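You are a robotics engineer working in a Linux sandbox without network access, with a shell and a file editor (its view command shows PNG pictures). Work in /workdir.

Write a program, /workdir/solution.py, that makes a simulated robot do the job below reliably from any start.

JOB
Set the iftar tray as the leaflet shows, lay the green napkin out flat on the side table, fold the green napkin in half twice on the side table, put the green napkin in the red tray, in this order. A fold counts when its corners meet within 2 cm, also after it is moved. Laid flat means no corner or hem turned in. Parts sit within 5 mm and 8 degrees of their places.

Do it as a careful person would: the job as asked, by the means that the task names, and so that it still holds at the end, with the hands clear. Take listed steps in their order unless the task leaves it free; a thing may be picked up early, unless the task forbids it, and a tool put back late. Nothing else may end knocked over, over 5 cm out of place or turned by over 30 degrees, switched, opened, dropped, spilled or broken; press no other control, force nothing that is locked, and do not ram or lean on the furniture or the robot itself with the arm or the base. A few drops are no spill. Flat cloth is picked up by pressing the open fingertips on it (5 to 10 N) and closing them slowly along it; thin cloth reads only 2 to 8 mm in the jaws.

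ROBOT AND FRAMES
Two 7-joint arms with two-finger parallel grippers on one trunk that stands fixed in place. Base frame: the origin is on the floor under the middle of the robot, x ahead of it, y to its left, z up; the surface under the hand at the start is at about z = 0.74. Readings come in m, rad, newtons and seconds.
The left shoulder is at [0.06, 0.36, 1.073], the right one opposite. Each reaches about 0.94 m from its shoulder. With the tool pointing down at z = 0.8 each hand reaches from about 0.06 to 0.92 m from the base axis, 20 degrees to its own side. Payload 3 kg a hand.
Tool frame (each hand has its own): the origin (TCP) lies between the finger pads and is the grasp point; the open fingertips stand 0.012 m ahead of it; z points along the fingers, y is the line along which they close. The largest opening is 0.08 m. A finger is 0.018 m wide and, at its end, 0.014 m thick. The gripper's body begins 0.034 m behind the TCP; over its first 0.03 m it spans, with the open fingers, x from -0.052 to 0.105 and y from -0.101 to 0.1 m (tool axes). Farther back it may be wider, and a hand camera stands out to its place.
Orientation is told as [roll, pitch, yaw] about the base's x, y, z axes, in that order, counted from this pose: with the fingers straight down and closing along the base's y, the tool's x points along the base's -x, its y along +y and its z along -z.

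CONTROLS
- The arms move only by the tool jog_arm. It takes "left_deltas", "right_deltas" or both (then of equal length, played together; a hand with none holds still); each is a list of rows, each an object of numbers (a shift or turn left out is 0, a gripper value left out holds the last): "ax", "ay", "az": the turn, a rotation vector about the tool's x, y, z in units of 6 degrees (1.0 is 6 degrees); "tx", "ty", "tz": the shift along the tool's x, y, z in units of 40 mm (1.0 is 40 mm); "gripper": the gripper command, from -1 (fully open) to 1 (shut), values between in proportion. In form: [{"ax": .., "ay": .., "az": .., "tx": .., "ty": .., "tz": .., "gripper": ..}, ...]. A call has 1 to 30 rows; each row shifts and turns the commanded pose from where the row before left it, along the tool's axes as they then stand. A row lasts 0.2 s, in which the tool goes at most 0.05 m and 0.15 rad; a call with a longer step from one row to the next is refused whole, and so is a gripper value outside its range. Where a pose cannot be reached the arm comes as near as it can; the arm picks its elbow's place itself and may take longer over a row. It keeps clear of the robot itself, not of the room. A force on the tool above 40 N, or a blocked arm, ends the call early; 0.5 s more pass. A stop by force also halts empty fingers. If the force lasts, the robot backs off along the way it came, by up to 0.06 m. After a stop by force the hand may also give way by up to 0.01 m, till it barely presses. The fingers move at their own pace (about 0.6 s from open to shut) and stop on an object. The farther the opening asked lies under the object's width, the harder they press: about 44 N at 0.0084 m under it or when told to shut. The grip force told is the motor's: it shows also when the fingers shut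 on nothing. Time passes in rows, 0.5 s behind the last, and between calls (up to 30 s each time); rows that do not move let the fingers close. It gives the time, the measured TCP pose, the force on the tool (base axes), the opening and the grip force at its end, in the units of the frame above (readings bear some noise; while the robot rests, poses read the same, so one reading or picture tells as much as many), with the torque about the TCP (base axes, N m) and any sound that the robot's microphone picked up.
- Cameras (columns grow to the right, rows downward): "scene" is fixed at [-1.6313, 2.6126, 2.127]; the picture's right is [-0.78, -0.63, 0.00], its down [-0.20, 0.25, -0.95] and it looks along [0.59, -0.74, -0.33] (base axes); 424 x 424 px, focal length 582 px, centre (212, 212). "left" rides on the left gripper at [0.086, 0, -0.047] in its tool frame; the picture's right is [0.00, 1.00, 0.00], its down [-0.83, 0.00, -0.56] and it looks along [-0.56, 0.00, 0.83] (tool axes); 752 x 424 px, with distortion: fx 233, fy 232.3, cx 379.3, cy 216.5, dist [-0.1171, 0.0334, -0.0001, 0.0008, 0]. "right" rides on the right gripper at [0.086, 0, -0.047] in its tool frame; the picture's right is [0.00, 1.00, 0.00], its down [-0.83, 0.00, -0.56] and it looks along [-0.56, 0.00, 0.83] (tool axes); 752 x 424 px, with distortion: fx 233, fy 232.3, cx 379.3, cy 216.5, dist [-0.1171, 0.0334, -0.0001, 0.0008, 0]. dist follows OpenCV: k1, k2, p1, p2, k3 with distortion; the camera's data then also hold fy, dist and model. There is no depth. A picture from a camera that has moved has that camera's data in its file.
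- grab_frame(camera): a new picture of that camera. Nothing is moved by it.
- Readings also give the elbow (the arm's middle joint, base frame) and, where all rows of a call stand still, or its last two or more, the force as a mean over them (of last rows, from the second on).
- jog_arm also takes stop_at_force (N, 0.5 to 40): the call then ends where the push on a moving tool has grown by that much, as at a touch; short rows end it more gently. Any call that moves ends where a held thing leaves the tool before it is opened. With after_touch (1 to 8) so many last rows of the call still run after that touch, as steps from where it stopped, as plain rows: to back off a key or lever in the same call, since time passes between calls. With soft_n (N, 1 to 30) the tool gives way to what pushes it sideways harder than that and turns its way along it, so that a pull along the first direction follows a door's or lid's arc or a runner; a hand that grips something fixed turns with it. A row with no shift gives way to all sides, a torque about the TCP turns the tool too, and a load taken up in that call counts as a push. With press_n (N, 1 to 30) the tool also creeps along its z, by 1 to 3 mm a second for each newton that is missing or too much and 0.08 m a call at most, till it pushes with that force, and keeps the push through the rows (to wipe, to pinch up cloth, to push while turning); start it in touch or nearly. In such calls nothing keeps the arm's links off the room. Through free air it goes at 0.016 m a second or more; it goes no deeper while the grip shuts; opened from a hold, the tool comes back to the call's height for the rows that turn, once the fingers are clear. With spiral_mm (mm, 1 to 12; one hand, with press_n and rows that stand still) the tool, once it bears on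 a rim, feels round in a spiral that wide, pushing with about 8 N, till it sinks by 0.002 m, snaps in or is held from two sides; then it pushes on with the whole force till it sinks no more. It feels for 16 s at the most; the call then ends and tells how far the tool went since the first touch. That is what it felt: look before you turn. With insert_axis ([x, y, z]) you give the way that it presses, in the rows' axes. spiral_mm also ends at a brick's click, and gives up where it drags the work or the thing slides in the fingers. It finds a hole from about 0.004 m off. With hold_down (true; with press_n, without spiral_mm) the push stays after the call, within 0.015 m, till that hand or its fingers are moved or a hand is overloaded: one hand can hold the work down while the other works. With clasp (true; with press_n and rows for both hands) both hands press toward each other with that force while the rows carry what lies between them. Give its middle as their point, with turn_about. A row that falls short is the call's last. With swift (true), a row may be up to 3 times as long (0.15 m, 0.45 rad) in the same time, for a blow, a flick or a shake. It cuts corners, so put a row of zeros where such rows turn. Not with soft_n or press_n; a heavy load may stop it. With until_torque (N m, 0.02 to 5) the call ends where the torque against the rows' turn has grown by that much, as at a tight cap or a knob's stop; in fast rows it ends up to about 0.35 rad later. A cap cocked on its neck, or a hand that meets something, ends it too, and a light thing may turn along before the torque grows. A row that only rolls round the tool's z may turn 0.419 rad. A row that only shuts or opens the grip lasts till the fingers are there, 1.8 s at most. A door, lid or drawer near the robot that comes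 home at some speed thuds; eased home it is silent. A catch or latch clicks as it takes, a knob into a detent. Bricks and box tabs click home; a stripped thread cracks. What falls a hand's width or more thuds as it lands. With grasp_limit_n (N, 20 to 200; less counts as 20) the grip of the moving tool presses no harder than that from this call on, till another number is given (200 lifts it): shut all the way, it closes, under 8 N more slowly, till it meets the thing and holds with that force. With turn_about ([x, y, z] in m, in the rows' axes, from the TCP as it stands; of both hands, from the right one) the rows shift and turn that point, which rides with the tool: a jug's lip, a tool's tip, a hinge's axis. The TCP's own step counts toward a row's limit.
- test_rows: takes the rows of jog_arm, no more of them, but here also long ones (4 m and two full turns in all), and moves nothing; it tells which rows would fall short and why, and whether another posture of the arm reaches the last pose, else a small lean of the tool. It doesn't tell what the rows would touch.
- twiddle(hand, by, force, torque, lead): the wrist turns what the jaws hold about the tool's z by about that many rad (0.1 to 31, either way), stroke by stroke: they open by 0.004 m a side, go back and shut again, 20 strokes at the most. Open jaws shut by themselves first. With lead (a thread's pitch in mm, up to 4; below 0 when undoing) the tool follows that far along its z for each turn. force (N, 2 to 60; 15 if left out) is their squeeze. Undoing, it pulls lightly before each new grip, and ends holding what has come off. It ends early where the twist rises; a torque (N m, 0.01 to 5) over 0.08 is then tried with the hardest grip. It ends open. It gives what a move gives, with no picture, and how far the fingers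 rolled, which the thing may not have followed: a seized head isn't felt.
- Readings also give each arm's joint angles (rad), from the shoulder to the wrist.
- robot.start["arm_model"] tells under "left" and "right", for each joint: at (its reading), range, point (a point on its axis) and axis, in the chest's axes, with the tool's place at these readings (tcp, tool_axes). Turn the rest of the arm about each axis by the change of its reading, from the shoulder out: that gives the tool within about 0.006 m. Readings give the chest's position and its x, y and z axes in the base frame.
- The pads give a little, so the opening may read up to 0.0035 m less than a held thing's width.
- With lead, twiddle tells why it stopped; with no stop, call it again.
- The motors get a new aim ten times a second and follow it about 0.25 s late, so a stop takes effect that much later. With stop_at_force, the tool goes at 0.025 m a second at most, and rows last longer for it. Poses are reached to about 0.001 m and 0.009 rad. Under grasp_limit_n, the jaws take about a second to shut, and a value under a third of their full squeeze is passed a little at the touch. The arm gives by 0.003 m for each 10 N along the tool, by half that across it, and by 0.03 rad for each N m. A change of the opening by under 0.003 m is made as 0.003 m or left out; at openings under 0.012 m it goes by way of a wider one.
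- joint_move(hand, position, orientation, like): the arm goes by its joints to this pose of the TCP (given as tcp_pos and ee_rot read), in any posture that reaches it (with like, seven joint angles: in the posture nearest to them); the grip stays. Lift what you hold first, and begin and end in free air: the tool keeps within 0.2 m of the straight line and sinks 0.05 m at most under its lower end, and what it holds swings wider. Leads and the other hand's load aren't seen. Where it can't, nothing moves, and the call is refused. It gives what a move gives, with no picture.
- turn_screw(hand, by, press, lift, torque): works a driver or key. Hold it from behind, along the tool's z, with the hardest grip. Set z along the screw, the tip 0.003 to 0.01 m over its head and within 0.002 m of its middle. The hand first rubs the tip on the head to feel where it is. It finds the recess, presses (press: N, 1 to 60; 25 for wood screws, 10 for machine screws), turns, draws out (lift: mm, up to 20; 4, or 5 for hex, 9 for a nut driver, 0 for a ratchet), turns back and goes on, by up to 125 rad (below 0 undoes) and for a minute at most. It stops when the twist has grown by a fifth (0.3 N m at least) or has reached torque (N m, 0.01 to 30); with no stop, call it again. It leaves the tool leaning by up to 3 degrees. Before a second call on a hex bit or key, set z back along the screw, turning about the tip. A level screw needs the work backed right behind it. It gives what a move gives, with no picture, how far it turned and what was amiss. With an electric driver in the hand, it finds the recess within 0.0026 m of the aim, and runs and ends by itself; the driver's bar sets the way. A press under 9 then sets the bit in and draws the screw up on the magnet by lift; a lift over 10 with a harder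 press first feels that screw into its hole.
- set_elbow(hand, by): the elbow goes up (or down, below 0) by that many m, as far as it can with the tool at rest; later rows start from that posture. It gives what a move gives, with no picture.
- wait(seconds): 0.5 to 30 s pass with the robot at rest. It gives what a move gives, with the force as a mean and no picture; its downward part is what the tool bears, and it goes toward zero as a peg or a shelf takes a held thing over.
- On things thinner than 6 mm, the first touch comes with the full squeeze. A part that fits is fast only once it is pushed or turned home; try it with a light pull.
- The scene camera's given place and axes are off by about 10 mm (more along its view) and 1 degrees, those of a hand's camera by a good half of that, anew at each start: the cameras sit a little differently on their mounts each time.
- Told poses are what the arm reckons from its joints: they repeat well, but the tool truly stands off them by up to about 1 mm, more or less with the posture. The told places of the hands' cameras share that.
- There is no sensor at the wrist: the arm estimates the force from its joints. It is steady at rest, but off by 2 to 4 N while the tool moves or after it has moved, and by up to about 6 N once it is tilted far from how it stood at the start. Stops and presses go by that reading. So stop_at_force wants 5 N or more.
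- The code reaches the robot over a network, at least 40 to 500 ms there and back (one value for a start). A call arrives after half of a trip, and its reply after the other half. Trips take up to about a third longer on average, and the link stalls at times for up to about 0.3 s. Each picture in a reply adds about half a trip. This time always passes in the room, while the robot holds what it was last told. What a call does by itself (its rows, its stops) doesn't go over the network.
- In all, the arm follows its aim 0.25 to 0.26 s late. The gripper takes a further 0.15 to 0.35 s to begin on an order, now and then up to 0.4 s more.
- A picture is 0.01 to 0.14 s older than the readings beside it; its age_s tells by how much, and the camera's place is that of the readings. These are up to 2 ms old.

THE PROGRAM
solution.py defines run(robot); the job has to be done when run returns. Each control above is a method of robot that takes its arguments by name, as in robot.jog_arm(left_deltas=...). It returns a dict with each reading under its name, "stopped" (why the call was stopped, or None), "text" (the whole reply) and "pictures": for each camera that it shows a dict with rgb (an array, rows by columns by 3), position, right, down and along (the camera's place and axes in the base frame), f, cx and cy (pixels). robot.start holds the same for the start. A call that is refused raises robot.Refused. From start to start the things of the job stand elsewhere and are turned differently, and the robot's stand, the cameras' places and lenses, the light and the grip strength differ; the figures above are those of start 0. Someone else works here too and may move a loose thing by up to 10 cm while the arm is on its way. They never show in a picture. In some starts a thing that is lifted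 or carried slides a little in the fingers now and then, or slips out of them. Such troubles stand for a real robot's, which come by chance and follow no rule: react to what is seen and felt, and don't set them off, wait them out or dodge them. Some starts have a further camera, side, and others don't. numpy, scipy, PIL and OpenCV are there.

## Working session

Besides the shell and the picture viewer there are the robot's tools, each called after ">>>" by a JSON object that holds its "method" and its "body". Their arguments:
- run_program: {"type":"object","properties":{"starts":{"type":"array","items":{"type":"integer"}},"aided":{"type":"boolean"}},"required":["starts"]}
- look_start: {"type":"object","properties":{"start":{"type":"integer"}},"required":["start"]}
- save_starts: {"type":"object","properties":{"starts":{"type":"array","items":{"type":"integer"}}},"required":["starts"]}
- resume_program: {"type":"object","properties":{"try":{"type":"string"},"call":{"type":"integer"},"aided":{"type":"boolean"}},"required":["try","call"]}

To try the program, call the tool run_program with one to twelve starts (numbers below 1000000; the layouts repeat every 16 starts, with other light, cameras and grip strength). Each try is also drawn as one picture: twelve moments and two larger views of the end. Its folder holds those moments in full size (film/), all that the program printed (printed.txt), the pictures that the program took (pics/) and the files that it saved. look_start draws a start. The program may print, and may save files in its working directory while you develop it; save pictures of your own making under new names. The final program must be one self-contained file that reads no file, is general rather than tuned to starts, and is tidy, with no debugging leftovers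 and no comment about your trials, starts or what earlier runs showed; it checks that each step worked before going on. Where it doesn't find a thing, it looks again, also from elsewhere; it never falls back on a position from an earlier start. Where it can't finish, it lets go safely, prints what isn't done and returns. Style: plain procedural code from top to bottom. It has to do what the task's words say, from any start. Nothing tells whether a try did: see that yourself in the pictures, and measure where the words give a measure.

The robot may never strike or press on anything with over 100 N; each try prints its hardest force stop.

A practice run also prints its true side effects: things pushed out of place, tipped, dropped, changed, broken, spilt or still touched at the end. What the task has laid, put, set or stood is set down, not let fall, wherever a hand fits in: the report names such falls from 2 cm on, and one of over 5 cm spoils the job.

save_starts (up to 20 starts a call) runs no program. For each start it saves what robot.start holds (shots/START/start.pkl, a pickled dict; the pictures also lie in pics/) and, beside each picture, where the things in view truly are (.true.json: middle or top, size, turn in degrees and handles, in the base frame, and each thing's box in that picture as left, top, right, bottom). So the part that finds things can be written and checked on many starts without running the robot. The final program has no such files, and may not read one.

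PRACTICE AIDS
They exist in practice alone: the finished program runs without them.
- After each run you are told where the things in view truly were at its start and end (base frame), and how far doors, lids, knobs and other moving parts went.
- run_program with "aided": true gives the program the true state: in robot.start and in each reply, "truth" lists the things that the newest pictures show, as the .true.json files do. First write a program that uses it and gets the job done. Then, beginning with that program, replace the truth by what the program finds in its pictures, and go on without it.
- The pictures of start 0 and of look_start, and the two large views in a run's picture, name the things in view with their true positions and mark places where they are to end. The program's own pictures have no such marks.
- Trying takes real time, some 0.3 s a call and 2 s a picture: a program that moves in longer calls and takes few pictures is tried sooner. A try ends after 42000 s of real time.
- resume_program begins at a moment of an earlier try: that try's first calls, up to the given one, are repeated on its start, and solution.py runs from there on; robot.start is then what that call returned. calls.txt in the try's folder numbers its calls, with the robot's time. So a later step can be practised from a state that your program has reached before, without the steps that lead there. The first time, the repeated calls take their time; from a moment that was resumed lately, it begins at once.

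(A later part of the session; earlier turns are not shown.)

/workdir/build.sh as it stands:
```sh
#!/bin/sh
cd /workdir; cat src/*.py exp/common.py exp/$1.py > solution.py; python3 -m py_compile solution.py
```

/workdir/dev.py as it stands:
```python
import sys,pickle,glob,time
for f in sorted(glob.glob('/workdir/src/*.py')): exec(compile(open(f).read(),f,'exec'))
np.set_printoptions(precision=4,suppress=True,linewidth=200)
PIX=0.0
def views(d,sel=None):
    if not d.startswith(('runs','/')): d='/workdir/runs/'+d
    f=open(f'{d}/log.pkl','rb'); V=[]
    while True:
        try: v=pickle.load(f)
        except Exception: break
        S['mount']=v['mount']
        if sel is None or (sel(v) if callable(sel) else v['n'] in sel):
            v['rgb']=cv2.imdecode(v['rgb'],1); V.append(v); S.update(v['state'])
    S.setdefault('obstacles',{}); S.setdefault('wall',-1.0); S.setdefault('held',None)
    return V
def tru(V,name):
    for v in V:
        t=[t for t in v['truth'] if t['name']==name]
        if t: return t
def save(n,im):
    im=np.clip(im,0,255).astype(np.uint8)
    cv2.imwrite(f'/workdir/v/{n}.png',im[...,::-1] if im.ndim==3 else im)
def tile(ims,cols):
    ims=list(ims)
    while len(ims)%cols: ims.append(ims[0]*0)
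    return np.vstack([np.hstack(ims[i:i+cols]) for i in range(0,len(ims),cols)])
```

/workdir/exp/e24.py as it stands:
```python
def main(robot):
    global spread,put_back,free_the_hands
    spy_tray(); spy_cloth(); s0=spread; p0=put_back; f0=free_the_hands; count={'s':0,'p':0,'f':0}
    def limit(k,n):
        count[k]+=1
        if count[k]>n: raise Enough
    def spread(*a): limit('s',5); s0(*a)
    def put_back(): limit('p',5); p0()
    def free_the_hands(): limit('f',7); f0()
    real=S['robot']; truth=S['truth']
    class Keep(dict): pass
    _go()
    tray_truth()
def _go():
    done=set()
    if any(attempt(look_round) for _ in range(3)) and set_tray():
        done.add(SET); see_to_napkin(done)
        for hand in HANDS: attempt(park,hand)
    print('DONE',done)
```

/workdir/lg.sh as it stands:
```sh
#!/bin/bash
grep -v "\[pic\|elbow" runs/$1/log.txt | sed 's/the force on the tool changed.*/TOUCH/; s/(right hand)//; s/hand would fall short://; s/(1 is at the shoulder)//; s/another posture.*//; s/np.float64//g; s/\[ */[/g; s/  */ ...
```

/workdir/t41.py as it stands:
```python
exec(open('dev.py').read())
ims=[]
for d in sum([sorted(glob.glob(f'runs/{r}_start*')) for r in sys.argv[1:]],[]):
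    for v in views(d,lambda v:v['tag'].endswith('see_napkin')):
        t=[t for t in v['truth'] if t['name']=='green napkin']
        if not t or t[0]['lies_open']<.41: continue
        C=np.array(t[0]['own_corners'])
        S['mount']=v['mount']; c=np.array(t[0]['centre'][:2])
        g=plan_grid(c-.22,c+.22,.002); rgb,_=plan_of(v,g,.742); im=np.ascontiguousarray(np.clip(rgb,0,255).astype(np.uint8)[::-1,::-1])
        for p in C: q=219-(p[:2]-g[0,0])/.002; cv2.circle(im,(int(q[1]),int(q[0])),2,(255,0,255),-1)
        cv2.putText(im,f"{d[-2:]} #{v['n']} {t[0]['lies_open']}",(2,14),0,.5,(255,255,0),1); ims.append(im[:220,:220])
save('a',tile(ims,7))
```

View /workdir/v/a.png

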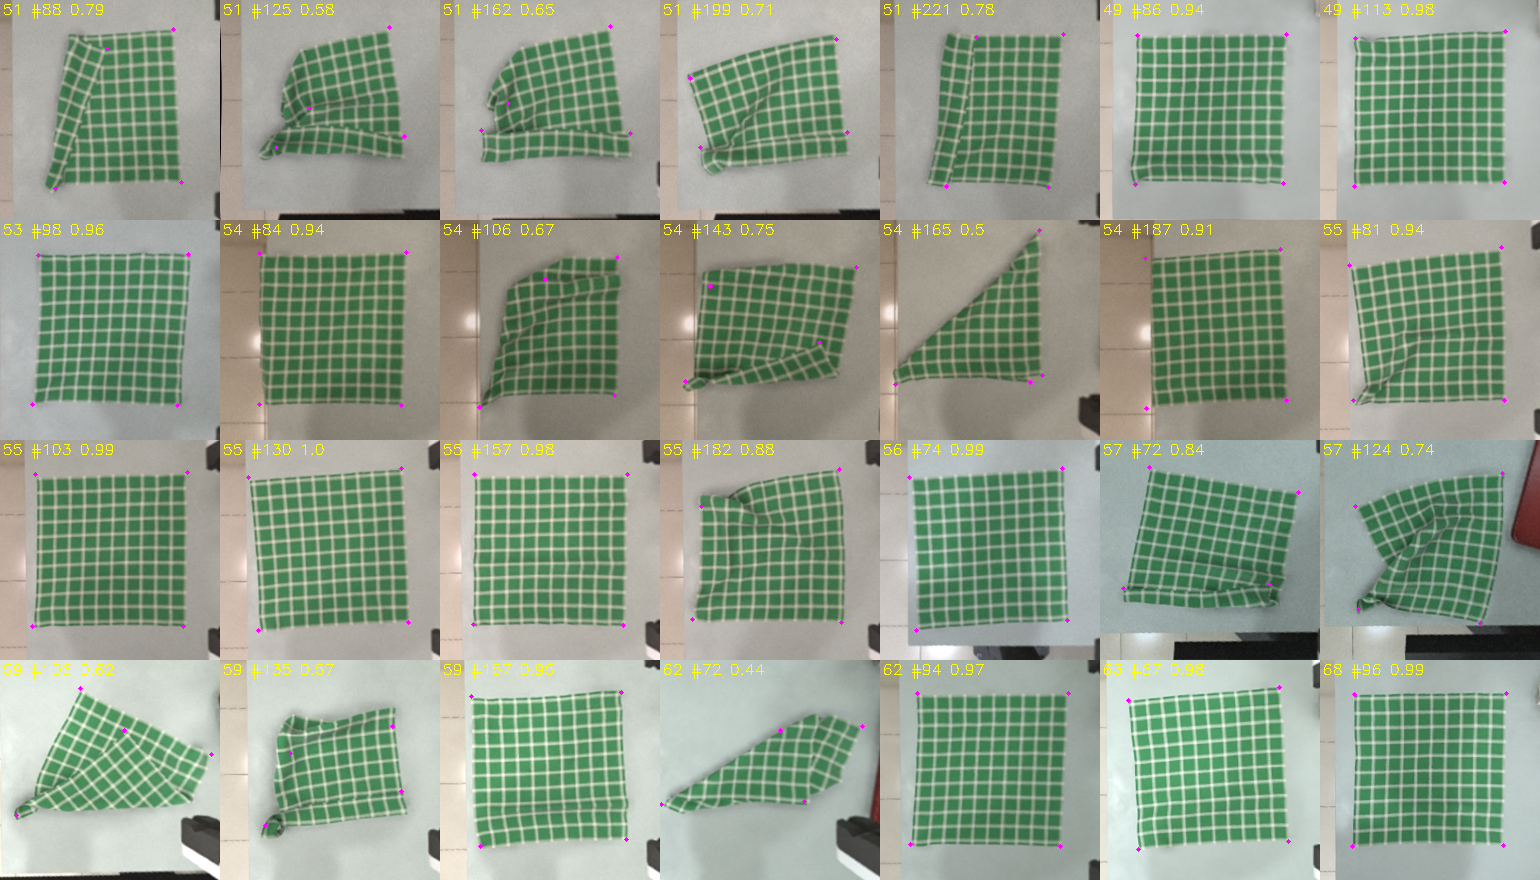

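```bash
cd /workdir; sed -i "s/limit('s',5)/limit('s',10)/" exp/e24.py; ./build.sh e24
```

```text
(no output)
```

>>> {"method": "run_program", "body": {"starts": [64,65,66,67,69,70,71,72,73,74,75,76], "aided": true}}

```text
start 64: the program ran to its end; ended at 897 s after 688 calls; force stops 0; side effects: none; picture: runs/110_start64/film.png
truly, at the start (base frame, m): red tray middle [0.552, -0.247, 0.748], turned -87.0 degrees; steel coaster middle [0.555, -0.552, 0.758], turned -90.0 degrees; tea glass middle [0.762, -0.505, 0.766], turned -89.0 degrees; glass cover middle [0.661, -0.447, 0.766], turned -91.0 degrees; date bowl middle [0.495, -0.474, 0.762], turned -90.0 degrees; date middle [0.35, -0.45, 0.749], turned 60.0 degrees; date middle [0.393, -0.556, 0.759], turned -13.0 degrees; date middle [0.491, -0.623, 0.749], turned 180.0 degrees; green napkin middle [0.619, 0.002, 0.754], its own corners [[0.577, -0.013, 0.741], [0.538, 0.052, 0.742], [0.603, 0.085, 0.746], [0.677, -0.109, 0.741]], 32% lying open; side table top [0.725, -0.265, 0.74], turned -90.0 degrees; red tray top [0.498, -0.249, 0.744], turned -87.0 degrees; wooden board middle [0.53, -0.51, 0.745], turned -90.0 degrees
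truly, at the end (base frame, m): red tray middle [0.552, -0.247, 0.748], turned -87.0 degrees; steel coaster middle [0.651, -0.294, 0.752], turned -30.0 degrees; tea glass middle [0.65, -0.295, 0.792], turned -54.0 degrees; glass cover middle [0.649, -0.295, 0.846], turned -76.0 degrees; date bowl middle [0.647, -0.196, 0.756], turned -16.0 degrees; date middle [0.646, -0.176, 0.757], turned -177.0 degrees; date middle [0.647, -0.215, 0.757], turned 3.0 degrees; date middle [0.647, -0.196, 0.757], turned -178.0 degrees; green napkin middle [0.505, -0.245, 0.747], its own corners [[0.581, -0.178, 0.745], [0.57, -0.17, 0.746], [0.576, -0.166, 0.746], [0.568, -0.17, 0.748]], 26% lying open; side table top [0.725, -0.265, 0.74], turned -90.0 degrees; red tray top [0.498, -0.249, 0.744], turned -87.0 degrees; wooden board middle [0.53, -0.51, 0.745], turned -90.0 degrees

start 65: the program ran to its end; ended at 1009 s after 796 calls; force stops 0; side effects: date broken; date broken; picture: runs/110_start65/film.png
truly, at the start (base frame, m): red tray middle [0.529, -0.246, 0.748], turned -99.0 degrees; steel coaster middle [0.523, -0.606, 0.755], turned 19.0 degrees; tea glass middle [0.67, -0.584, 0.794], turned -171.0 degrees; glass cover middle [0.64, -0.466, 0.766], turned -90.0 degrees; date bowl middle [0.539, -0.449, 0.762], turned 81.0 degrees; date middle [0.387, -0.608, 0.753], turned 82.0 degrees; date middle [0.45, -0.442, 0.759], turned 133.0 degrees; date middle [0.412, -0.56, 0.759], turned 8.0 degrees; green napkin middle [0.53, -0.015, 0.754], its own corners [[0.491, -0.026, 0.741], [0.456, 0.033, 0.757], [0.534, 0.103, 0.77], [0.599, -0.123, 0.741]], 36% lying open; side table top [0.725, -0.265, 0.74], turned -90.0 degrees; red tray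 top [0.475, -0.237, 0.744], turned -99.0 degrees; wooden board middle [0.53, -0.51, 0.745], turned -90.0 degrees; iftar tray leaflet middle [0.834, -0.257, 0.873], turned -86.0 degrees
truly, at the end (base frame, m): red tray middle [0.529, -0.246, 0.748], turned -99.0 degrees; steel coaster middle [0.615, -0.314, 0.752], turned -10.0 degrees; tea glass middle [0.616, -0.313, 0.792], turned -156.0 degrees; glass cover middle [0.616, -0.313, 0.846], turned -73.0 degrees; date bowl middle [0.63, -0.213, 0.756], turned 109.0 degrees; date middle [0.469, -0.47, 0.759], turned 73.0 degrees; date middle [0.631, -0.216, 0.757], turned 171.0 degrees; date middle [0.43, -0.55, 0.759], turned 63.0 degrees; green napkin middle [0.53, -0.015, 0.754], its own corners [[0.491, -0.026, 0.741], [0.456, 0.033, 0.757], [0.534, 0.103, 0.77], [0.599, -0.123, 0.741]], 36% lying open; side table top [0.725, -0.265, 0.74], turned -90.0 degrees; red tray top [0.475, -0.237, 0.744], turned -99.0 degrees; wooden board middle [0.541, -0.512, 0.745], turned -90.0 degrees

start 66: the program ran to its end; ended at 1967 s after 1396 calls; force stops 0; side effects: none; picture: runs/110_start66/film.png
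truly, at the start (base frame, m): red tray middle [0.491, -0.283, 0.748], turned 102.0 degrees; steel coaster middle [0.521, -0.588, 0.758], turned -90.0 degrees; tea glass middle [0.643, -0.659, 0.784], turned -54.0 degrees; glass cover middle [0.606, -0.502, 0.766], turned -90.0 degrees; date bowl middle [0.461, -0.51, 0.762], turned -90.0 degrees; date middle [0.361, -0.479, 0.759], turned -97.0 degrees; date middle [0.315, -0.603, 0.749], turned 70.0 degrees; date middle [0.44, -0.61, 0.759], turned -28.0 degrees; green napkin middle [0.574, -0.048, 0.755], its own corners [[0.54, -0.073, 0.741], [0.521, -0.008, 0.787], [0.532, 0.018, 0.747], [0.651, -0.141, 0.741]], 30% lying open; side table top [0.675, -0.315, 0.74], turned -90.0 degrees; red tray top [0.544, -0.272, 0.744], turned 102.0 degrees; wooden board middle [0.496, -0.546, 0.745], turned -90.0 degrees; iftar tray leaflet middle [0.812, -0.317, 0.873], turned -97.0 degrees
truly, at the end (base frame, m): red tray middle [0.491, -0.283, 0.748], turned 102.0 degrees; steel coaster middle [0.385, -0.251, 0.752], turned -90.0 degrees; tea glass middle [0.386, -0.25, 0.792], turned -9.0 degrees; glass cover middle [0.387, -0.25, 0.846], turned -60.0 degrees; date bowl middle [0.405, -0.348, 0.756], turned -75.0 degrees; date middle [0.401, -0.327, 0.757], turned 13.0 degrees; date middle [0.408, -0.365, 0.757], turned -168.0 degrees; date middle [0.404, -0.347, 0.757], turned 12.0 degrees; green napkin middle [0.564, 0.121, 0.743], its own corners [[0.423, 0.278, 0.745], [0.711, 0.263, 0.744], [0.685, -0.033, 0.741], [0.414, -0.019, 0.741]], 92% lying open; side table top [0.675, -0.315, 0.74], turned -90.0 degrees; red tray top [0.544, -0.272, 0.744], turned 102.0 degrees; wooden board middle [0.496, -0.546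, 0.745], turned -90.0 degrees

start 67: the program ran to its end; ended at 561 s after 429 calls; force stops 0; side effects: none; picture: runs/110_start67/film.png
truly, at the start (base frame, m): red tray middle [0.422, -0.032, 0.748], turned 81.0 degrees; steel coaster middle [0.473, -0.321, 0.758], turned -86.0 degrees; tea glass middle [0.585, -0.429, 0.784], turned 171.0 degrees; glass cover middle [0.567, -0.225, 0.766], turned -114.0 degrees; date bowl middle [0.366, -0.252, 0.762], turned -86.0 degrees; date middle [0.265, -0.238, 0.749], turned -84.0 degrees; date middle [0.482, -0.234, 0.759], turned -19.0 degrees; date middle [0.272, -0.334, 0.749], turned -85.0 degrees; green napkin middle [0.476, 0.158, 0.759], its own corners [[0.447, 0.129, 0.741], [0.393, 0.172, 0.756], [0.443, 0.205, 0.754], [0.563, 0.099, 0.743]], 27% lying open; side table top [0.625, -0.065, 0.74], turned -90.0 degrees; red tray top [0.476, -0.041, 0.744], turned 81.0 degrees; wooden board middle [0.446, -0.281, 0.745], turned -86.0 degrees; iftar tray leaflet middle [0.801, -0.1, 0.873], turned -79.0 degrees
truly, at the end (base frame, m): red tray middle [0.422, -0.032, 0.748], turned 81.0 degrees; steel coaster middle [0.336, 0.033, 0.752], turned -11.0 degrees; tea glass middle [0.335, 0.032, 0.792], turned -127.0 degrees; glass cover middle [0.335, 0.031, 0.846], turned -69.0 degrees; date bowl middle [0.32, -0.063, 0.756], turned -55.0 degrees; date middle [0.323, -0.045, 0.757], turned -7.0 degrees; date middle [0.32, -0.064, 0.757], turned -5.0 degrees; date middle [0.317, -0.085, 0.757], turned -9.0 degrees; green napkin middle [0.483, -0.04, 0.747], its own corners [[0.565, 0.018, 0.746], [0.567, 0.014, 0.745], [0.563, 0.025, 0.747], [0.561, 0.028, 0.746]], 27%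 lying open; side table top [0.625, -0.065, 0.74], turned -90.0 degrees; red tray top [0.476, -0.041, 0.744], turned 81.0 degrees; wooden board middle [0.446, -0.281, 0.745], turned -86.0 degrees

start 69: the program ran to its end; ended at 936 s after 533 calls; force stops 0; side effects: none; picture: runs/110_start69/film.png
truly, at the start (base frame, m): red tray middle [0.45, -0.042, 0.748], turned -88.0 degrees; steel coaster middle [0.444, -0.369, 0.758], turned -22.0 degrees; tea glass middle [0.675, -0.387, 0.784], turned 54.0 degrees; glass cover middle [0.561, -0.3, 0.766], turned -125.0 degrees; date bowl middle [0.389, -0.27, 0.762], turned -88.0 degrees; date middle [0.371, -0.348, 0.759], turned -80.0 degrees; date middle [0.274, -0.237, 0.759], turned 17.0 degrees; date middle [0.29, -0.389, 0.759], turned -37.0 degrees; green napkin middle [0.5, 0.238, 0.756], its own corners [[0.465, 0.217, 0.741], [0.434, 0.24, 0.756], [0.456, 0.282, 0.754], [0.594, 0.204, 0.741]], 28% lying open; side table top [0.625, -0.065, 0.74], turned -90.0 degrees; red tray top [0.395, -0.045, 0.744], turned -88.0 degrees; iftar tray leaflet middle [0.779, -0.093, 0.873], turned -102.0 degrees; wooden board middle [0.426, -0.305, 0.745], turned -88.0 degrees
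truly, at the end (base frame, m): red tray middle [0.45, -0.042, 0.748], turned -88.0 degrees; steel coaster middle [0.548, -0.093, 0.752], turned -48.0 degrees; tea glass middle [0.548, -0.092, 0.792], turned 84.0 degrees; glass cover middle [0.547, -0.092, 0.846], turned -111.0 degrees; date bowl middle [0.543, 0.008, 0.756], turned -28.0 degrees; date middle [0.544, 0.007, 0.757], turned 0.0 degrees; date middle [0.544, -0.013, 0.757], turned -177.0 degrees; date middle [0.542, 0.028, 0.757], turned 1.0 degrees; green napkin middle [0.392, -0.044, 0.747], its own corners [[0.465, 0.025, 0.745], [0.457, 0.034, 0.749], [0.46, 0.035, 0.748], [0.456, 0.031, 0.746]], 26% lying open; side table top [0.625, -0.065, 0.74], turned -90.0 degrees; red tray top [0.395, -0.045, 0.744], turned -88.0 degrees; wooden board middle [0.426, -0.305, 0.745], turned -88.0 degrees

start 70: the program ran to its end; ended at 779 s after 545 calls; force stops 0; side effects: none; picture: runs/110_start70/film.png
truly, at the start (base frame, m): red tray middle [0.49, -0.126, 0.748], turned 171.0 degrees; steel coaster middle [0.455, -0.452, 0.758], turned -90.0 degrees; tea glass middle [0.549, -0.493, 0.794], turned 101.0 degrees; glass cover middle [0.557, -0.357, 0.766], turned -63.0 degrees; date bowl middle [0.284, -0.314, 0.76], turned 87.0 degrees; date middle [0.379, -0.453, 0.759], turned -9.0 degrees; date middle [0.36, -0.513, 0.749], turned -130.0 degrees; date middle [0.284, -0.423, 0.759], turned 14.0 degrees; green napkin middle [0.407, 0.13, 0.757], its own corners [[0.372, 0.108, 0.741], [0.372, 0.176, 0.786], [0.378, 0.209, 0.741], [0.488, 0.058, 0.741]], 29% lying open; side table top [0.625, -0.165, 0.74], turned -90.0 degrees; red tray top [0.498, -0.071, 0.744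], turned 171.0 degrees; wooden board middle [0.43, -0.41, 0.745], turned -90.0 degrees; iftar tray leaflet middle [0.794, -0.206, 0.873], turned -84.0 degrees
truly, at the end (base frame, m): red tray middle [0.49, -0.126, 0.748], turned 171.0 degrees; steel coaster middle [0.423, -0.214, 0.752], turned -90.0 degrees; tea glass middle [0.423, -0.214, 0.792], turned 130.0 degrees; glass cover middle [0.424, -0.215, 0.846], turned -48.0 degrees; date bowl middle [0.519, -0.229, 0.756], turned 148.0 degrees; date middle [0.52, -0.23, 0.757], turned -99.0 degrees; date middle [0.538, -0.231, 0.757], turned 80.0 degrees; date middle [0.502, -0.226, 0.757], turned 81.0 degrees; green napkin middle [0.516, -0.073, 0.747], its own corners [[0.596, -0.009, 0.746], [0.595, -0.003, 0.746], [0.596, -0.007, 0.747], [0.595, -0.014, 0.745]], 27% lying open; side table top [0.625, -0.165, 0.74], turned -90.0 degrees; red tray top [0.498, -0.071, 0.744], turned 171.0 degrees; wooden board middle [0.427, -0.411, 0.745], turned -90.0 degrees

start 71: the program ran to its end; ended at 2055 s after 1496 calls; force stops 0; side effects: none; picture: runs/110_start71/film.png
truly, at the start (base frame, m): red tray middle [0.411, -0.118, 0.748], turned 91.0 degrees; steel coaster middle [0.45, -0.431, 0.758], turned -92.0 degrees; tea glass middle [0.535, -0.434, 0.794], turned -92.0 degrees; glass cover middle [0.589, -0.326, 0.763], turned -159.0 degrees; date bowl middle [0.426, -0.34, 0.762], turned 2.0 degrees; date middle [0.342, -0.369, 0.759], turned -143.0 degrees; date middle [0.386, -0.431, 0.759], turned 66.0 degrees; date middle [0.286, -0.462, 0.759], turned 92.0 degrees; green napkin middle [0.437, 0.111, 0.756], its own corners [[0.398, 0.093, 0.741], [0.369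, 0.162, 0.743], [0.489, 0.256, 0.741], [0.49, 0.006, 0.747]], 36% lying open; side table top [0.625, -0.165, 0.74], turned -90.0 degrees; red tray top [0.466, -0.117, 0.744], turned 91.0 degrees; iftar tray leaflet middle [0.802, -0.202, 0.873], turned -109.0 degrees; wooden board middle [0.426, -0.388, 0.745], turned -92.0 degrees
truly, at the end (base frame, m): red tray middle [0.411, -0.118, 0.748], turned 91.0 degrees; steel coaster middle [0.314, -0.07, 0.752], turned 87.0 degrees; tea glass middle [0.314, -0.071, 0.792], turned -32.0 degrees; glass cover middle [0.314, -0.071, 0.846], turned -71.0 degrees; date bowl middle [0.316, -0.165, 0.756], turned 18.0 degrees; date middle [0.314, -0.148, 0.757], turned -173.0 degrees; date middle [0.316, -0.167, 0.757], turned -180.0 degrees; date middle [0.317, -0.187, 0.757], turned -177.0 degrees; green napkin middle [0.525, 0.215, 0.747], its own corners [[0.385, 0.121, 0.741], [0.58, 0.123, 0.741], [0.606, 0.21, 0.743], [0.406, 0.337, 0.751]], 55% lying open; side table top [0.625, -0.165, 0.74], turned -90.0 degrees; red tray top [0.466, -0.117, 0.744], turned 91.0 degrees; wooden board middle [0.426, -0.388, 0.745], turned -92.0 degrees

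start 72: the program ran to its end; ended at 604 s after 459 calls; force stops 0; side effects: none; picture: runs/110_start72/film.png
truly, at the start (base frame, m): red tray middle [0.537, -0.228, 0.748], turned 118.0 degrees; steel coaster middle [0.548, -0.603, 0.756], turned 141.0 degrees; tea glass middle [0.761, -0.572, 0.767], turned -96.0 degrees; glass cover middle [0.635, -0.462, 0.766], turned -88.0 degrees; date bowl middle [0.533, -0.479, 0.762], turned 122.0 degrees; date middle [0.435, -0.446, 0.759], turned 55.0 degrees; date middle [0.349, -0.554, 0.749], turned 52.0 degrees; date middle [0.444, -0.563, 0.759], turned 6.0 degrees; green napkin middle [0.525, -0.003, 0.755], its own corners [[0.493, -0.027, 0.741], [0.475, 0.029, 0.78], [0.474, 0.059, 0.745], [0.62, -0.059, 0.759]], 29% lying open; side table top [0.725, -0.265, 0.74], turned -90.0 degrees; red tray top [0.586, -0.202, 0.744], turned 118.0 degrees; wooden board middle [0.526, -0.51, 0.745], turned -88.0 degrees
truly, at the end (base frame, m): red tray middle [0.537, -0.228, 0.748], turned 118.0 degrees; steel coaster middle [0.427, -0.228, 0.752], turned 140.0 degrees; tea glass middle [0.428, -0.228, 0.792], turned -56.0 degrees; glass cover middle [0.428, -0.228, 0.846], turned -58.0 degrees; date bowl middle [0.473, -0.314, 0.756], turned -145.0 degrees; date middle [0.465, -0.298, 0.757], turned -152.0 degrees; date middle [0.482, -0.332, 0.757], turned -156.0 degrees; date middle [0.473, -0.315, 0.757], turned 29.0 degrees; green napkin middle [0.6, -0.208, 0.747], its own corners [[0.626, -0.109, 0.745], [0.632, -0.114, 0.745], [0.623, -0.108, 0.748], [0.623, -0.108, 0.746]], 27% lying open; side table top [0.725, -0.265, 0.74], turned -90.0 degrees; red tray top [0.586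, -0.202, 0.744], turned 118.0 degrees; wooden board middle [0.526, -0.51, 0.745], turned -88.0 degrees

start 73: the program ran to its end; ended at 747 s after 494 calls; force stops 0; side effects: none; picture: runs/110_start73/film.png
truly, at the start (base frame, m): red tray middle [0.464, 0.047, 0.748], turned -85.0 degrees; steel coaster middle [0.437, -0.306, 0.755], turned 102.0 degrees; tea glass middle [0.65, -0.343, 0.767], turned 63.0 degrees; glass cover middle [0.593, -0.177, 0.763], turned 58.0 degrees; date bowl middle [0.325, -0.202, 0.762], turned 91.0 degrees; date middle [0.484, -0.164, 0.759], turned -14.0 degrees; date middle [0.285, -0.126, 0.759], turned 85.0 degrees; date middle [0.296, -0.326, 0.749], turned -22.0 degrees; green napkin middle [0.424, 0.277, 0.756], its own corners [[0.399, 0.246, 0.741], [0.338, 0.263, 0.75], [0.368, 0.312, 0.744], [0.532, 0.223, 0.741]], 30% lying open; side table top [0.625, 0.035, 0.74], turned -90.0 degrees; red tray top [0.409, 0.043, 0.744], turned -85.0 degrees; wooden board middle [0.43, -0.21, 0.745], turned -90.0 degrees; iftar tray leaflet middle [0.795, -0.025, 0.873], turned -88.0 degrees
truly, at the end (base frame, m): red tray middle [0.464, 0.047, 0.748], turned -85.0 degrees; steel coaster middle [0.565, 0.003, 0.752], turned 87.0 degrees; tea glass middle [0.565, 0.003, 0.792], turned 120.0 degrees; glass cover middle [0.566, 0.004, 0.846], turned 87.0 degrees; date bowl middle [0.557, 0.102, 0.756], turned 135.0 degrees; date middle [0.556, 0.104, 0.757], turned 2.0 degrees; date middle [0.555, 0.122, 0.757], turned 6.0 degrees; date middle [0.558, 0.082, 0.757], turned -175.0 degrees; green napkin middle [0.406, 0.044, 0.747], its own corners [[0.462, 0.126, 0.748], [0.471, 0.12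, 0.745], [0.467, 0.131, 0.745], [0.466, 0.129, 0.746]], 26% lying open; side table top [0.625, 0.035, 0.74], turned -90.0 degrees; red tray top [0.409, 0.043, 0.744], turned -85.0 degrees; wooden board middle [0.43, -0.21, 0.745], turned -90.0 degrees

start 74: the program ran to its end; ended at 1072 s after 733 calls; force stops 0; side effects: none; picture: runs/110_start74/film.png
truly, at the start (base frame, m): red tray middle [0.423, -0.036, 0.748], turned -91.0 degrees; steel coaster middle [0.408, -0.377, 0.758], turned -175.0 degrees; tea glass middle [0.661, -0.382, 0.766], turned -92.0 degrees; glass cover middle [0.599, -0.25, 0.762], turned 20.0 degrees; date bowl middle [0.398, -0.269, 0.762], turned -92.0 degrees; green napkin middle [0.501, 0.245, 0.754], its own corners [[0.468, 0.23, 0.741], [0.425, 0.294, 0.745], [0.479, 0.314, 0.747], [0.551, 0.131, 0.741]], 32% lying open; side table top [0.625, -0.065, 0.74], turned -90.0 degrees; red tray top [0.368, -0.035, 0.744], turned -91.0 degrees; iftar tray leaflet middle [0.806, -0.076, 0.873], turned -82.0 degrees; wooden board middle [0.432, -0.306, 0.745], turned -92.0 degrees
truly, at the end (base frame, m): red tray middle [0.423, -0.036, 0.748], turned -91.0 degrees; steel coaster middle [0.52, -0.09, 0.752], turned -161.0 degrees; tea glass middle [0.521, -0.089, 0.792], turned 48.0 degrees; glass cover middle [0.521, -0.089, 0.846], turned 34.0 degrees; date bowl middle [0.521, 0.009, 0.756], turned -32.0 degrees; date middle [0.521, -0.014, 0.757], turned 1.0 degrees; date middle [0.521, 0.008, 0.757], turned 179.0 degrees; date middle [0.521, 0.027, 0.757], turned 176.0 degrees; green napkin middle [0.364, -0.03, 0.746], its own corners [[0.435, 0.043, 0.745], [0.438, 0.037, 0.745],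 [0.437, 0.041, 0.747], [0.435, 0.046, 0.747]], 27% lying open; side table top [0.625, -0.065, 0.74], turned -90.0 degrees; red tray top [0.368, -0.035, 0.744], turned -91.0 degrees; wooden board middle [0.432, -0.306, 0.745], turned -92.0 degrees

start 75: the program ran to its end; ended at 2289 s after 1451 calls; force stops 0; side effects: none; picture: runs/110_start75/film.png
truly, at the start (base frame, m): red tray middle [0.449, -0.175, 0.748], turned -76.0 degrees; steel coaster middle [0.458, -0.521, 0.758], turned 47.0 degrees; tea glass middle [0.664, -0.572, 0.767], turned -109.0 degrees; glass cover middle [0.54, -0.416, 0.766], turned -90.0 degrees; date bowl middle [0.395, -0.424, 0.762], turned -90.0 degrees; date middle [0.318, -0.574, 0.749], turned 21.0 degrees; date middle [0.468, -0.438, 0.759], turned -91.0 degrees; date middle [0.37, -0.563, 0.749], turned -49.0 degrees; green napkin middle [0.503, 0.018, 0.756], its own corners [[0.466, -0.006, 0.741], [0.437, 0.068, 0.748], [0.461, 0.075, 0.761], [0.6, -0.071, 0.746]], 33% lying open; side table top [0.625, -0.215, 0.74], turned -90.0 degrees; red tray top [0.395, -0.189, 0.744], turned -76.0 degrees; wooden board middle [0.43, -0.46, 0.745], turned -90.0 degrees; iftar tray leaflet middle [0.788, -0.217, 0.873], turned -87.0 degrees
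truly, at the end (base frame, m): red tray middle [0.449, -0.175, 0.748], turned -76.0 degrees; steel coaster middle [0.555, -0.202, 0.752], turned 107.0 degrees; tea glass middle [0.555, -0.202, 0.792], turned 31.0 degrees; glass cover middle [0.556, -0.202, 0.846], turned -75.0 degrees; date bowl middle [0.531, -0.105, 0.756], turned -15.0 degrees; date middle [0.536, -0.128, 0.757], turned -166.0 degrees; date middle [0.531, -0.106, 0.757], turned 13.0 degrees; date middle [0.526, -0.087, 0.757], turned 14.0 degrees; green napkin middle [0.528, 0.178, 0.757], its own corners [[0.525, 0.098, 0.741], [0.605, 0.169, 0.742], [0.559, 0.263, 0.741], [0.576, 0.142, 0.75]], 19% lying open; side table top [0.625, -0.215, 0.74], turned -90.0 degrees; red tray top [0.395, -0.189, 0.744], turned -76.0 degrees; wooden board middle [0.43, -0.46, 0.745], turned -90.0 degrees

start 76: the program ran to its end; ended at 594 s after 408 calls; force stops 0; side effects: none; picture: runs/110_start76/film.png
truly, at the start (base frame, m): red tray middle [0.42, -0.087, 0.748], turned -101.0 degrees; steel coaster middle [0.424, -0.436, 0.758], turned 74.0 degrees; tea glass middle [0.56, -0.419, 0.794], turned -53.0 degrees; glass cover middle [0.554, -0.305, 0.766], turned 87.0 degrees; date bowl middle [0.405, -0.323, 0.762], turned -94.0 degrees; date middle [0.483, -0.324, 0.759], turned -158.0 degrees; date middle [0.296, -0.291, 0.759], turned 99.0 degrees; date middle [0.364, -0.406, 0.759], turned -115.0 degrees; green napkin middle [0.44, 0.159, 0.754], its own corners [[0.402, 0.135, 0.741], [0.35, 0.181, 0.753], [0.462, 0.316, 0.741], [0.506, 0.059, 0.741]], 38% lying open; side table top [0.625, -0.115, 0.74], turned -90.0 degrees; red tray top [0.366, -0.076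, 0.744], turned -101.0 degrees; iftar tray leaflet middle [0.79, -0.14, 0.873], turned -80.0 degrees; wooden board middle [0.438, -0.361, 0.745], turned -94.0 degrees
truly, at the end (base frame, m): red tray middle [0.42, -0.087, 0.748], turned -101.0 degrees; steel coaster middle [0.504, -0.159, 0.752], turned 94.0 degrees; tea glass middle [0.505, -0.159, 0.792], turned -24.0 degrees; glass cover middle [0.505, -0.159, 0.846], turned 117.0 degrees; date bowl middle [0.525, -0.06, 0.756], turned -36.0 degrees; date middle [0.525, -0.064, 0.757], turned 167.0 degrees; date middle [0.528, -0.044, 0.757], turned -11.0 degrees; date middle [0.519, -0.084, 0.757], turned 168.0 degrees; green napkin middle [0.37, -0.074, 0.746], its own corners [[0.451, -0.013, 0.745], [0.454, -0.019, 0.745], [0.452, -0.014, 0.747], [0.449, -0.009, 0.747]], 27% lying open; side table top [0.625, -0.115, 0.74], turned -90.0 degrees; red tray top [0.366, -0.076, 0.744], turned -101.0 degrees; wooden board middle [0.438, -0.361, 0.745], turned -94.0 degrees
```

```bash
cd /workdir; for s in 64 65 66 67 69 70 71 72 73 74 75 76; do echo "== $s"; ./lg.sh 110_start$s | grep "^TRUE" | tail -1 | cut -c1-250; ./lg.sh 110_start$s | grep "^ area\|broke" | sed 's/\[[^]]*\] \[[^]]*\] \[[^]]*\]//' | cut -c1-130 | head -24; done
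```

```text
== 64
TRUE cove [1. -2.6] z0.846 t0 | bowl [0. 0.5] z0.756 t0 | coas [0.1 -0.6] z0.752 t0 | date [-20. 0.6] z0.757 t136 y0 | date [19. -0.5] z0.757 t44 y0 | date [0. 0.5] z0.757 t136 y-1 | glas [1.1 -1.6] z0.792 t0
set_next_part broke off: the date is no longer where it was seen.
 area 0.317 1  blunt 56 flat 0 folded 0 TRUE open 0.32 top 0.788 dist [73, 75, 101, 138, 207, 212]
 area 0.749 1  blunt 21 flat 0 folded 0 TRUE open 0.76 top 0.778 dist [231, 232, 301, 305, 359, 390]
 area 0.979 1  blunt 23 flat 1 folded 0 shear -9 TRUE open 0.97 top 0.749 dist [292, 299, 302, 304, 419, 428]
 area 0.260 1  blunt 25 flat 0 folded 1 TRUE open 0.27 top 0.756 dist [3, 6, 6, 8, 9, 10]
 area 0.251 1  blunt 15 flat 0 folded 1 TRUE open 0.26 top 0.763 dist [2, 7, 9, 13, 13, 15]
== 65
TRUE cove [0.6 -0.6] z0.846 t0 | bowl [-2.4 -2.4] z0.756 t0 | coas [1.7 -1.4] z0.752 t0 | date [0.4 -0.9] z0.757 t0 y0 | glas [0.6 -0.6] z0.792 t0
set_next_part broke off: the date is not in the fingers.
set_next_part broke off: the date is not in the fingers.
set_next_part broke off: a move was stopped (stopped in row 18 : TOUCH
set_next_part broke off: a move was stopped (stopped in row 18 : TOUCH
== 66
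TRUE cove [1.9 -2.1] z0.846 t0 | bowl [0.3 0.6] z0.756 t0 | coas [1.3 0. ] z0.752 t0 | date [21.7 0.2] z0.757 t0 y1 | date [-17. 1.2] z0.757 t180 y0 | date [1.5 1.4] z0.757 t0 y0 | glas [2.1 -1.2] z0.792 t0
set_next_part broke off: the hand finds no room at the coaster.
set_next_part broke off: the date is no longer where it was seen.
 area 0.290 1  blunt 26 flat 0 folded 0 TRUE open 0.3 top 0.79 dist [48, 81, 91, 130, 191, 198]
 area 0.979 1  blunt 11 flat 1 folded 0 shear -8 TRUE open 0.98 top 0.748 dist [301, 303, 304, 306, 426, 432]
 area 0.271 1  blunt 21 flat 0 folded 0 TRUE open 0.28 top 0.769 dist [4, 11, 11, 29, 31, 38]
A step with the napkin broke off: the left hand missed the corner.
 area 0.231 1  blunt 71 flat 0 folded 0 TRUE open 0.25 top 0.782 dist [27, 36, 71, 97, 106, 133]
A step with the napkin broke off: the left hand missed the corner.
 area 0.162 1  blunt 23 flat 0 folded 0 TRUE open 0.17 top 0.795 dist [20, 24, 50, 71, 75, 95]
A step with the napkin broke off: the left hand missed the corner.
 area 0.207 1  blunt 81 flat 0 folded 0 TRUE open 0.21 top 0.794 dist [7, 78, 111, 112, 122, 127]
A step with the napkin broke off: the right hand missed the side corner.
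 area 0.289 1  blunt 130 flat 0 folded 0 TRUE open 0.29 top 0.802 dist [36, 98, 134, 176, 183, 199]
 area 0.960 1  blunt 13 flat 0 folded 0 shear -18 TRUE open 0.96 top 0.75 dist [292, 299, 299, 300, 410, 431]
 area 0.600 1  blunt 16 flat 0 folded 0 TRUE open 0.6 top 0.766 dist [129, 168, 274, 276, 289, 375]
A step with the napkin broke off: the left hand missed the corner.
 area 0.250 1  blunt 19 flat 0 folded 0 TRUE open 0.26 top 0.795 dist [44, 77, 80, 119, 124, 159]
 area 0.961 1  blunt 25 flat 0 folded 0 shear -19 TRUE open 0.97 top 0.748 dist [297, 299, 299, 302, 413, 433]
 area 0.923 1  blunt 9 flat 0 folded 0 shear -5 TRUE open 0.92 top 0.757 dist [271, 288, 297, 297, 406, 409]
== 67
TRUE cove [-3.4 -1.2] z0.846 t0 | bowl [-0.6 -1.1] z0.756 t0 | coas [-1.3 -1.9] z0.752 t0 | date [17.7 -1.3] z0.757 t136 y2 | date [-1.6 -1.3] z0.757 t0 y4 | date [-22.8 -1.6] z0.757 t136 y0 | glas [-2.4 -1.1] z0.792 t0
 area 0.259 1  blunt 75 flat 0 folded 0 TRUE open 0.27 top 0.798 dist [59, 70, 77, 119, 160, 185]
 area 0.982 1  blunt 11 flat 1 folded 0 shear -7 TRUE open 0.99 top 0.749 dist [301, 302, 304, 305, 425, 431]
 area 0.257 1  blunt 23 flat 0 folded 0 TRUE open 0.26 top 0.755 dist [2, 2, 4, 5, 7, 9]
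 area 0.245 1  blunt 19 flat 0 folded 1 TRUE open 0.27 top 0.759 dist [3, 4, 7, 10, 11, 15]
== 69
TRUE cove [1.4 -1.8] z0.846 t0 | bowl [-0.7 -2.3] z0.756 t0 | coas [2.4 -0.8] z0.752 t0 | date [0.3 -1.3] z0.757 t0 y-2 | date [20.3 -2. ] z0.757 t44 y1 | date [-20.7 -2.6] z0.757 t0 y-1 | glas [1.4 -0.8] z0.792 t0
 area 0.265 1  blunt 28 flat 0 folded 0 TRUE open 0.28 top 0.789 dist [41, 47, 66, 129, 159, 164]
 area 0.968 1  blunt 11 flat 0 folded 0 shear -7 TRUE open 0.96 top 0.751 dist [296, 296, 299, 299, 419, 422]
 area 0.997 1  blunt 11 flat 1 folded 0 shear -4 TRUE open 0.99 top 0.751 dist [303, 303, 303, 305, 424, 434]
 area 0.253 1  blunt 25 flat 0 folded 1 TRUE open 0.26 top 0.754 dist [4, 4, 5, 6, 7, 7]
 area 0.247 1  blunt 13 flat 0 folded 1 TRUE open 0.26 top 0.76 dist [3, 4, 6, 10, 11, 12]
== 70
TRUE cove [-0.7 1.2] z0.846 t0 | bowl [1.2 0.2] z0.756 t0 | coas [0.4 0.4] z0.752 t0 | date [0.1 1. ] z0.757 t44 y0 | date [-17.8 -0.8] z0.757 t90 y-1 | date [18.5 -0.1] z0.757 t14 y0 | glas [0.4 0.4] z0.792 t0
 area 0.282 1  blunt 123 flat 0 folded 0 TRUE open 0.29 top 0.795 dist [56, 81, 101, 126, 171, 186]
 area 0.965 1  blunt 29 flat 0 folded 0 shear -5 TRUE open 0.97 top 0.75 dist [299, 302, 303, 304, 425, 428]
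 area 0.982 1  blunt 27 flat 1 folded 0 shear -6 TRUE open 1.0 top 0.747 dist [302, 304, 305, 306, 428, 433]
 area 0.245 1  blunt 16 flat 0 folded 1 TRUE open 0.26 top 0.755 dist [3, 4, 5, 5, 6, 8]
 area 0.236 1  blunt 13 flat 0 folded 1 TRUE open 0.27 top 0.759 dist [2, 4, 5, 6, 7, 11]
== 71
TRUE cove [-3.3 -0.8] z0.846 t0 | bowl [0.7 -1.2] z0.756 t0 | coas [-2.3 -0.9] z0.752 t0 | date [17.7 0.5] z0.757 t0 y6 | date [-1.3 -1.2] z0.757 t0 y-1 | date [-21.3 -1.8] z0.757 t0 y2 | glas [-3.3 -0.8] z0.792 t0
 area 0.347 1  blunt 47 flat 0 folded 0 TRUE open 0.36 top 0.798 dist [74, 126, 152, 186, 197, 250]
 area 0.969 1  blunt 24 flat 0 folded 0 shear -15 TRUE open 0.99 top 0.747 dist [297, 298, 304, 308, 420, 433]
 area 0.976 1  blunt 29 flat 0 folded 0 shear -15 TRUE open 0.98 top 0.749 dist [285, 290, 299, 307, 399, 435]
 area 0.915 1  blunt 27 flat 0 folded 0 TRUE open 0.92 top 0.758 dist [260, 277, 279, 306, 368, 423]
 area 0.973 1  blunt 22 flat 0 folded 0 shear -15 TRUE open 0.98 top 0.749 dist [275, 282, 301, 306, 389, 432]
 area 0.923 1  blunt 20 flat 0 folded 0 shear -11 TRUE open 0.93 top 0.756 dist [274, 279, 281, 304, 377, 426]
A step with the napkin broke off: the right hand missed the side corner.
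 area 0.274 1  blunt 51 flat 0 folded 0 TRUE open 0.28 top 0.78 dist [34, 51, 80, 184, 214, 241]
 area 0.603 1  blunt 70 flat 0 folded 0 TRUE open 0.6 top 0.782 dist [53, 263, 269, 290, 300, 305]
 area 0.437 1  blunt 15 flat 0 folded 0 TRUE open 0.44 top 0.774 dist [49, 155, 202, 261, 268, 368]
 area 0.895 1  blunt 27 flat 0 folded 0 TRUE open 0.9 top 0.768 dist [250, 278, 298, 306, 387, 411]
 area 0.550 1  blunt 29 flat 0 folded 0 TRUE open 0.55 top 0.772 dist [90, 195, 217, 237, 238, 275]
== 72
TRUE cove [-0.8 -0.8] z0.846 t0 | bowl [0.1 -0.1] z0.756 t0 | coas [-0.4 0.1] z0.752 t0 | date [18. -0.6] z0.757 t0 y0 | date [-20. 0.4] z0.757 t180 y-4 | date [-0.8 0.4] z0.757 t0 y1 | glas [-0.8 -0.8] z0.792 t0
 area 0.286 1  blunt 100 flat 0 folded 0 TRUE open 0.29 top 0.789 dist [46, 70, 88, 132, 170, 188]
 area 0.977 1  blunt 11 flat 1 folded 0 shear -5 TRUE open 0.98 top 0.749 dist [301, 303, 304, 304, 426, 430]
 area 0.265 1  blunt 24 flat 0 folded 0 TRUE open 0.26 top 0.756 dist [3, 5, 6, 8, 10, 13]
 area 0.247 1  blunt 16 flat 0 folded 1 TRUE open 0.27 top 0.76 dist [2, 3, 4, 7, 10, 11]
== 73
TRUE cove [-0.3 0.9] z0.846 t0 | bowl [-0.7 0.4] z0.756 t0 | coas [0.6 -0.2] z0.752 t0 | date [-2.8 -0.4] z0.757 t44 y-3 | date [-20.8 0.2] z0.757 t44 y1 | date [19.3 -0.3] z0.757 t136 y0 | glas [0.6 -0.2] z0.792 t0
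set_next_part broke off: a pose is out of reach.
move broke off: a pose is out of reach.
move broke off: a pose is out of reach.
move broke off: a pose is out of reach.
travel broke off: a pose is out of reach.
 area 0.292 1  blunt 50 flat 0 folded 0 TRUE open 0.3 top 0.798 dist [57, 63, 72, 134, 186, 198]
 area 0.989 1  blunt 25 flat 1 folded 0 shear -5 TRUE open 0.99 top 0.747 dist [301, 305, 305, 307, 427, 433]
 area 0.245 1  blunt 22 flat 0 folded 1 TRUE open 0.27 top 0.761 dist [8, 8, 9, 12, 14, 16]
 area 0.254 1  blunt 11 flat 0 folded 1 TRUE open 0.26 top 0.759 dist [2, 5, 7, 10, 11, 11]
== 74
TRUE cove [-0.7 1.9] z0.846 t0 | bowl [-0.7 0.2] z0.756 t0 | coas [0.3 0.9] z0.752 t0 | date [22.3 0.6] z0.757 t0 y2 | date [0.3 0.2] z0.757 t44 y0 | date [-18.7 -0.1] z0.757 t0 y-3 | glas [-0.7 1.9] z0.792 t0
set_next_part broke off: a pose is out of reach.
set_next_part broke off: the date is no longer where it was seen.
 area 0.303 1  blunt 51 flat 0 folded 0 TRUE open 0.32 top 0.786 dist [57, 77, 84, 129, 196, 206]
 area 0.704 1  blunt 27 flat 0 folded 0 TRUE open 0.7 top 0.774 dist [172, 233, 234, 245, 266, 385]
 area 0.848 1  blunt 13 flat 0 folded 0 TRUE open 0.86 top 0.753 dist [237, 237, 292, 303, 374, 387]
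 area 0.983 1  blunt 13 flat 1 folded 0 shear -8 TRUE open 0.99 top 0.747 dist [297, 298, 303, 307, 421, 430]
 area 0.257 1  blunt 24 flat 0 folded 0 TRUE open 0.27 top 0.755 dist [3, 3, 5, 6, 6, 7]
 area 0.240 1  blunt 13 flat 0 folded 1 TRUE open 0.27 top 0.754 dist [3, 3, 4, 5, 6, 9]
== 75
TRUE cove [0.1 0.3] z0.846 t0 | bowl [-2.1 -0.5] z0.756 t0 | coas [-0.2 -0.7] z0.752 t0 | date [21.4 -1.2] z0.757 t180 y0 | date [-1.1 -0.7] z0.757 t44 y-1 | date [-20.8 -1. ] z0.757 t44 y0 | glas [-0.2 -0.7] z0.792 t0
set_next_part broke off: the date is no longer where it was seen.
 area 0.331 1  blunt 23 flat 0 folded 0 TRUE open 0.33 top 0.793 dist [28, 79, 83, 149, 202, 214]
 area 0.880 1  blunt 22 flat 0 folded 0 TRUE open 0.88 top 0.766 dist [217, 282, 293, 308, 343, 426]
 area 0.968 1  blunt 25 flat 0 folded 0 shear -17 TRUE open 0.98 top 0.747 dist [294, 298, 304, 306, 415, 434]
 area 0.949 1  blunt 24 flat 0 folded 0 shear -15 TRUE open 0.95 top 0.751 dist [287, 300, 306, 308, 413, 435]
 area 0.936 1  blunt 22 flat 0 folded 0 shear -12 TRUE open 0.93 top 0.755 dist [287, 290, 301, 302, 410, 424]
 area 0.973 1  blunt 25 flat 0 folded 0 shear -15 TRUE open 0.98 top 0.749 dist [297, 300, 305, 307, 419, 435]
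 area 0.940 1  blunt 25 flat 0 folded 0 shear -14 TRUE open 0.95 top 0.756 dist [288, 290, 301, 304, 410, 427]
 area 0.968 1  blunt 25 flat 0 folded 0 shear -14 TRUE open 0.98 top 0.747 dist [297, 297, 300, 305, 417, 431]
 area 0.263 1  blunt 35 flat 0 folded 0 TRUE open 0.27 top 0.758 dist [9, 13, 21, 22, 27, 31]
 area 0.966 1  blunt 27 flat 0 folded 0 shear -12 TRUE open 0.98 top 0.75 dist [298, 301, 305, 307, 422, 433]
 area 0.243 1  blunt 13 flat 0 folded 1 TRUE open 0.26 top 0.757 dist [5, 5, 9, 10, 10, 15]
 area 0.252 1  blunt 31 flat 0 folded 0 TRUE open 0.27 top 0.763 dist [3, 7, 9, 17, 18, 21]
A step with the napkin broke off: the left hand missed the corner.
 area 0.270 1  blunt 122 flat 0 folded 0 TRUE open 0.27 top 0.791 dist [52, 67, 67, 87, 106, 140]
A step with the napkin broke off: the left hand missed the corner.
swing_to broke off: it found no way there; nothing moved.
 area 0.182 1  blunt 40 flat 0 folded 0 TRUE open 0.19 top 0.796 dist [40, 67, 104, 106, 122, 168]
== 76
TRUE cove [2.5 0.2] z0.846 t0 | bowl [-0.5 0.9] z0.756 t0 | coas [2.6 -0.8] z0.752 t0 | date [3.4 1.7] z0.757 t0 y-2 | date [-16.8 0.8] z0.757 t44 y0 | date [24.2 -0.4] z0.757 t44 y-1 | glas [2.5 0.2] z0.792 t0
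 area 0.366 1  blunt 48 flat 0 folded 0 TRUE open 0.38 top 0.795 dist [70, 128, 175, 190, 198, 260]
 area 0.987 1  blunt 11 flat 1 folded 0 shear -8 TRUE open 1.0 top 0.747 dist [302, 303, 304, 305, 426, 432]
 area 0.263 1  blunt 21 flat 0 folded 0 TRUE open 0.27 top 0.754 dist [2, 4, 5, 5, 9, 9]
 area 0.243 1  blunt 21 flat 0 folded 1 TRUE open 0.27 top 0.757 dist [2, 4, 5, 5, 6, 11]
```

```bash
cd /workdir; python t41.py 110 2>&1 | tail -3
```

```text
(no output)
```

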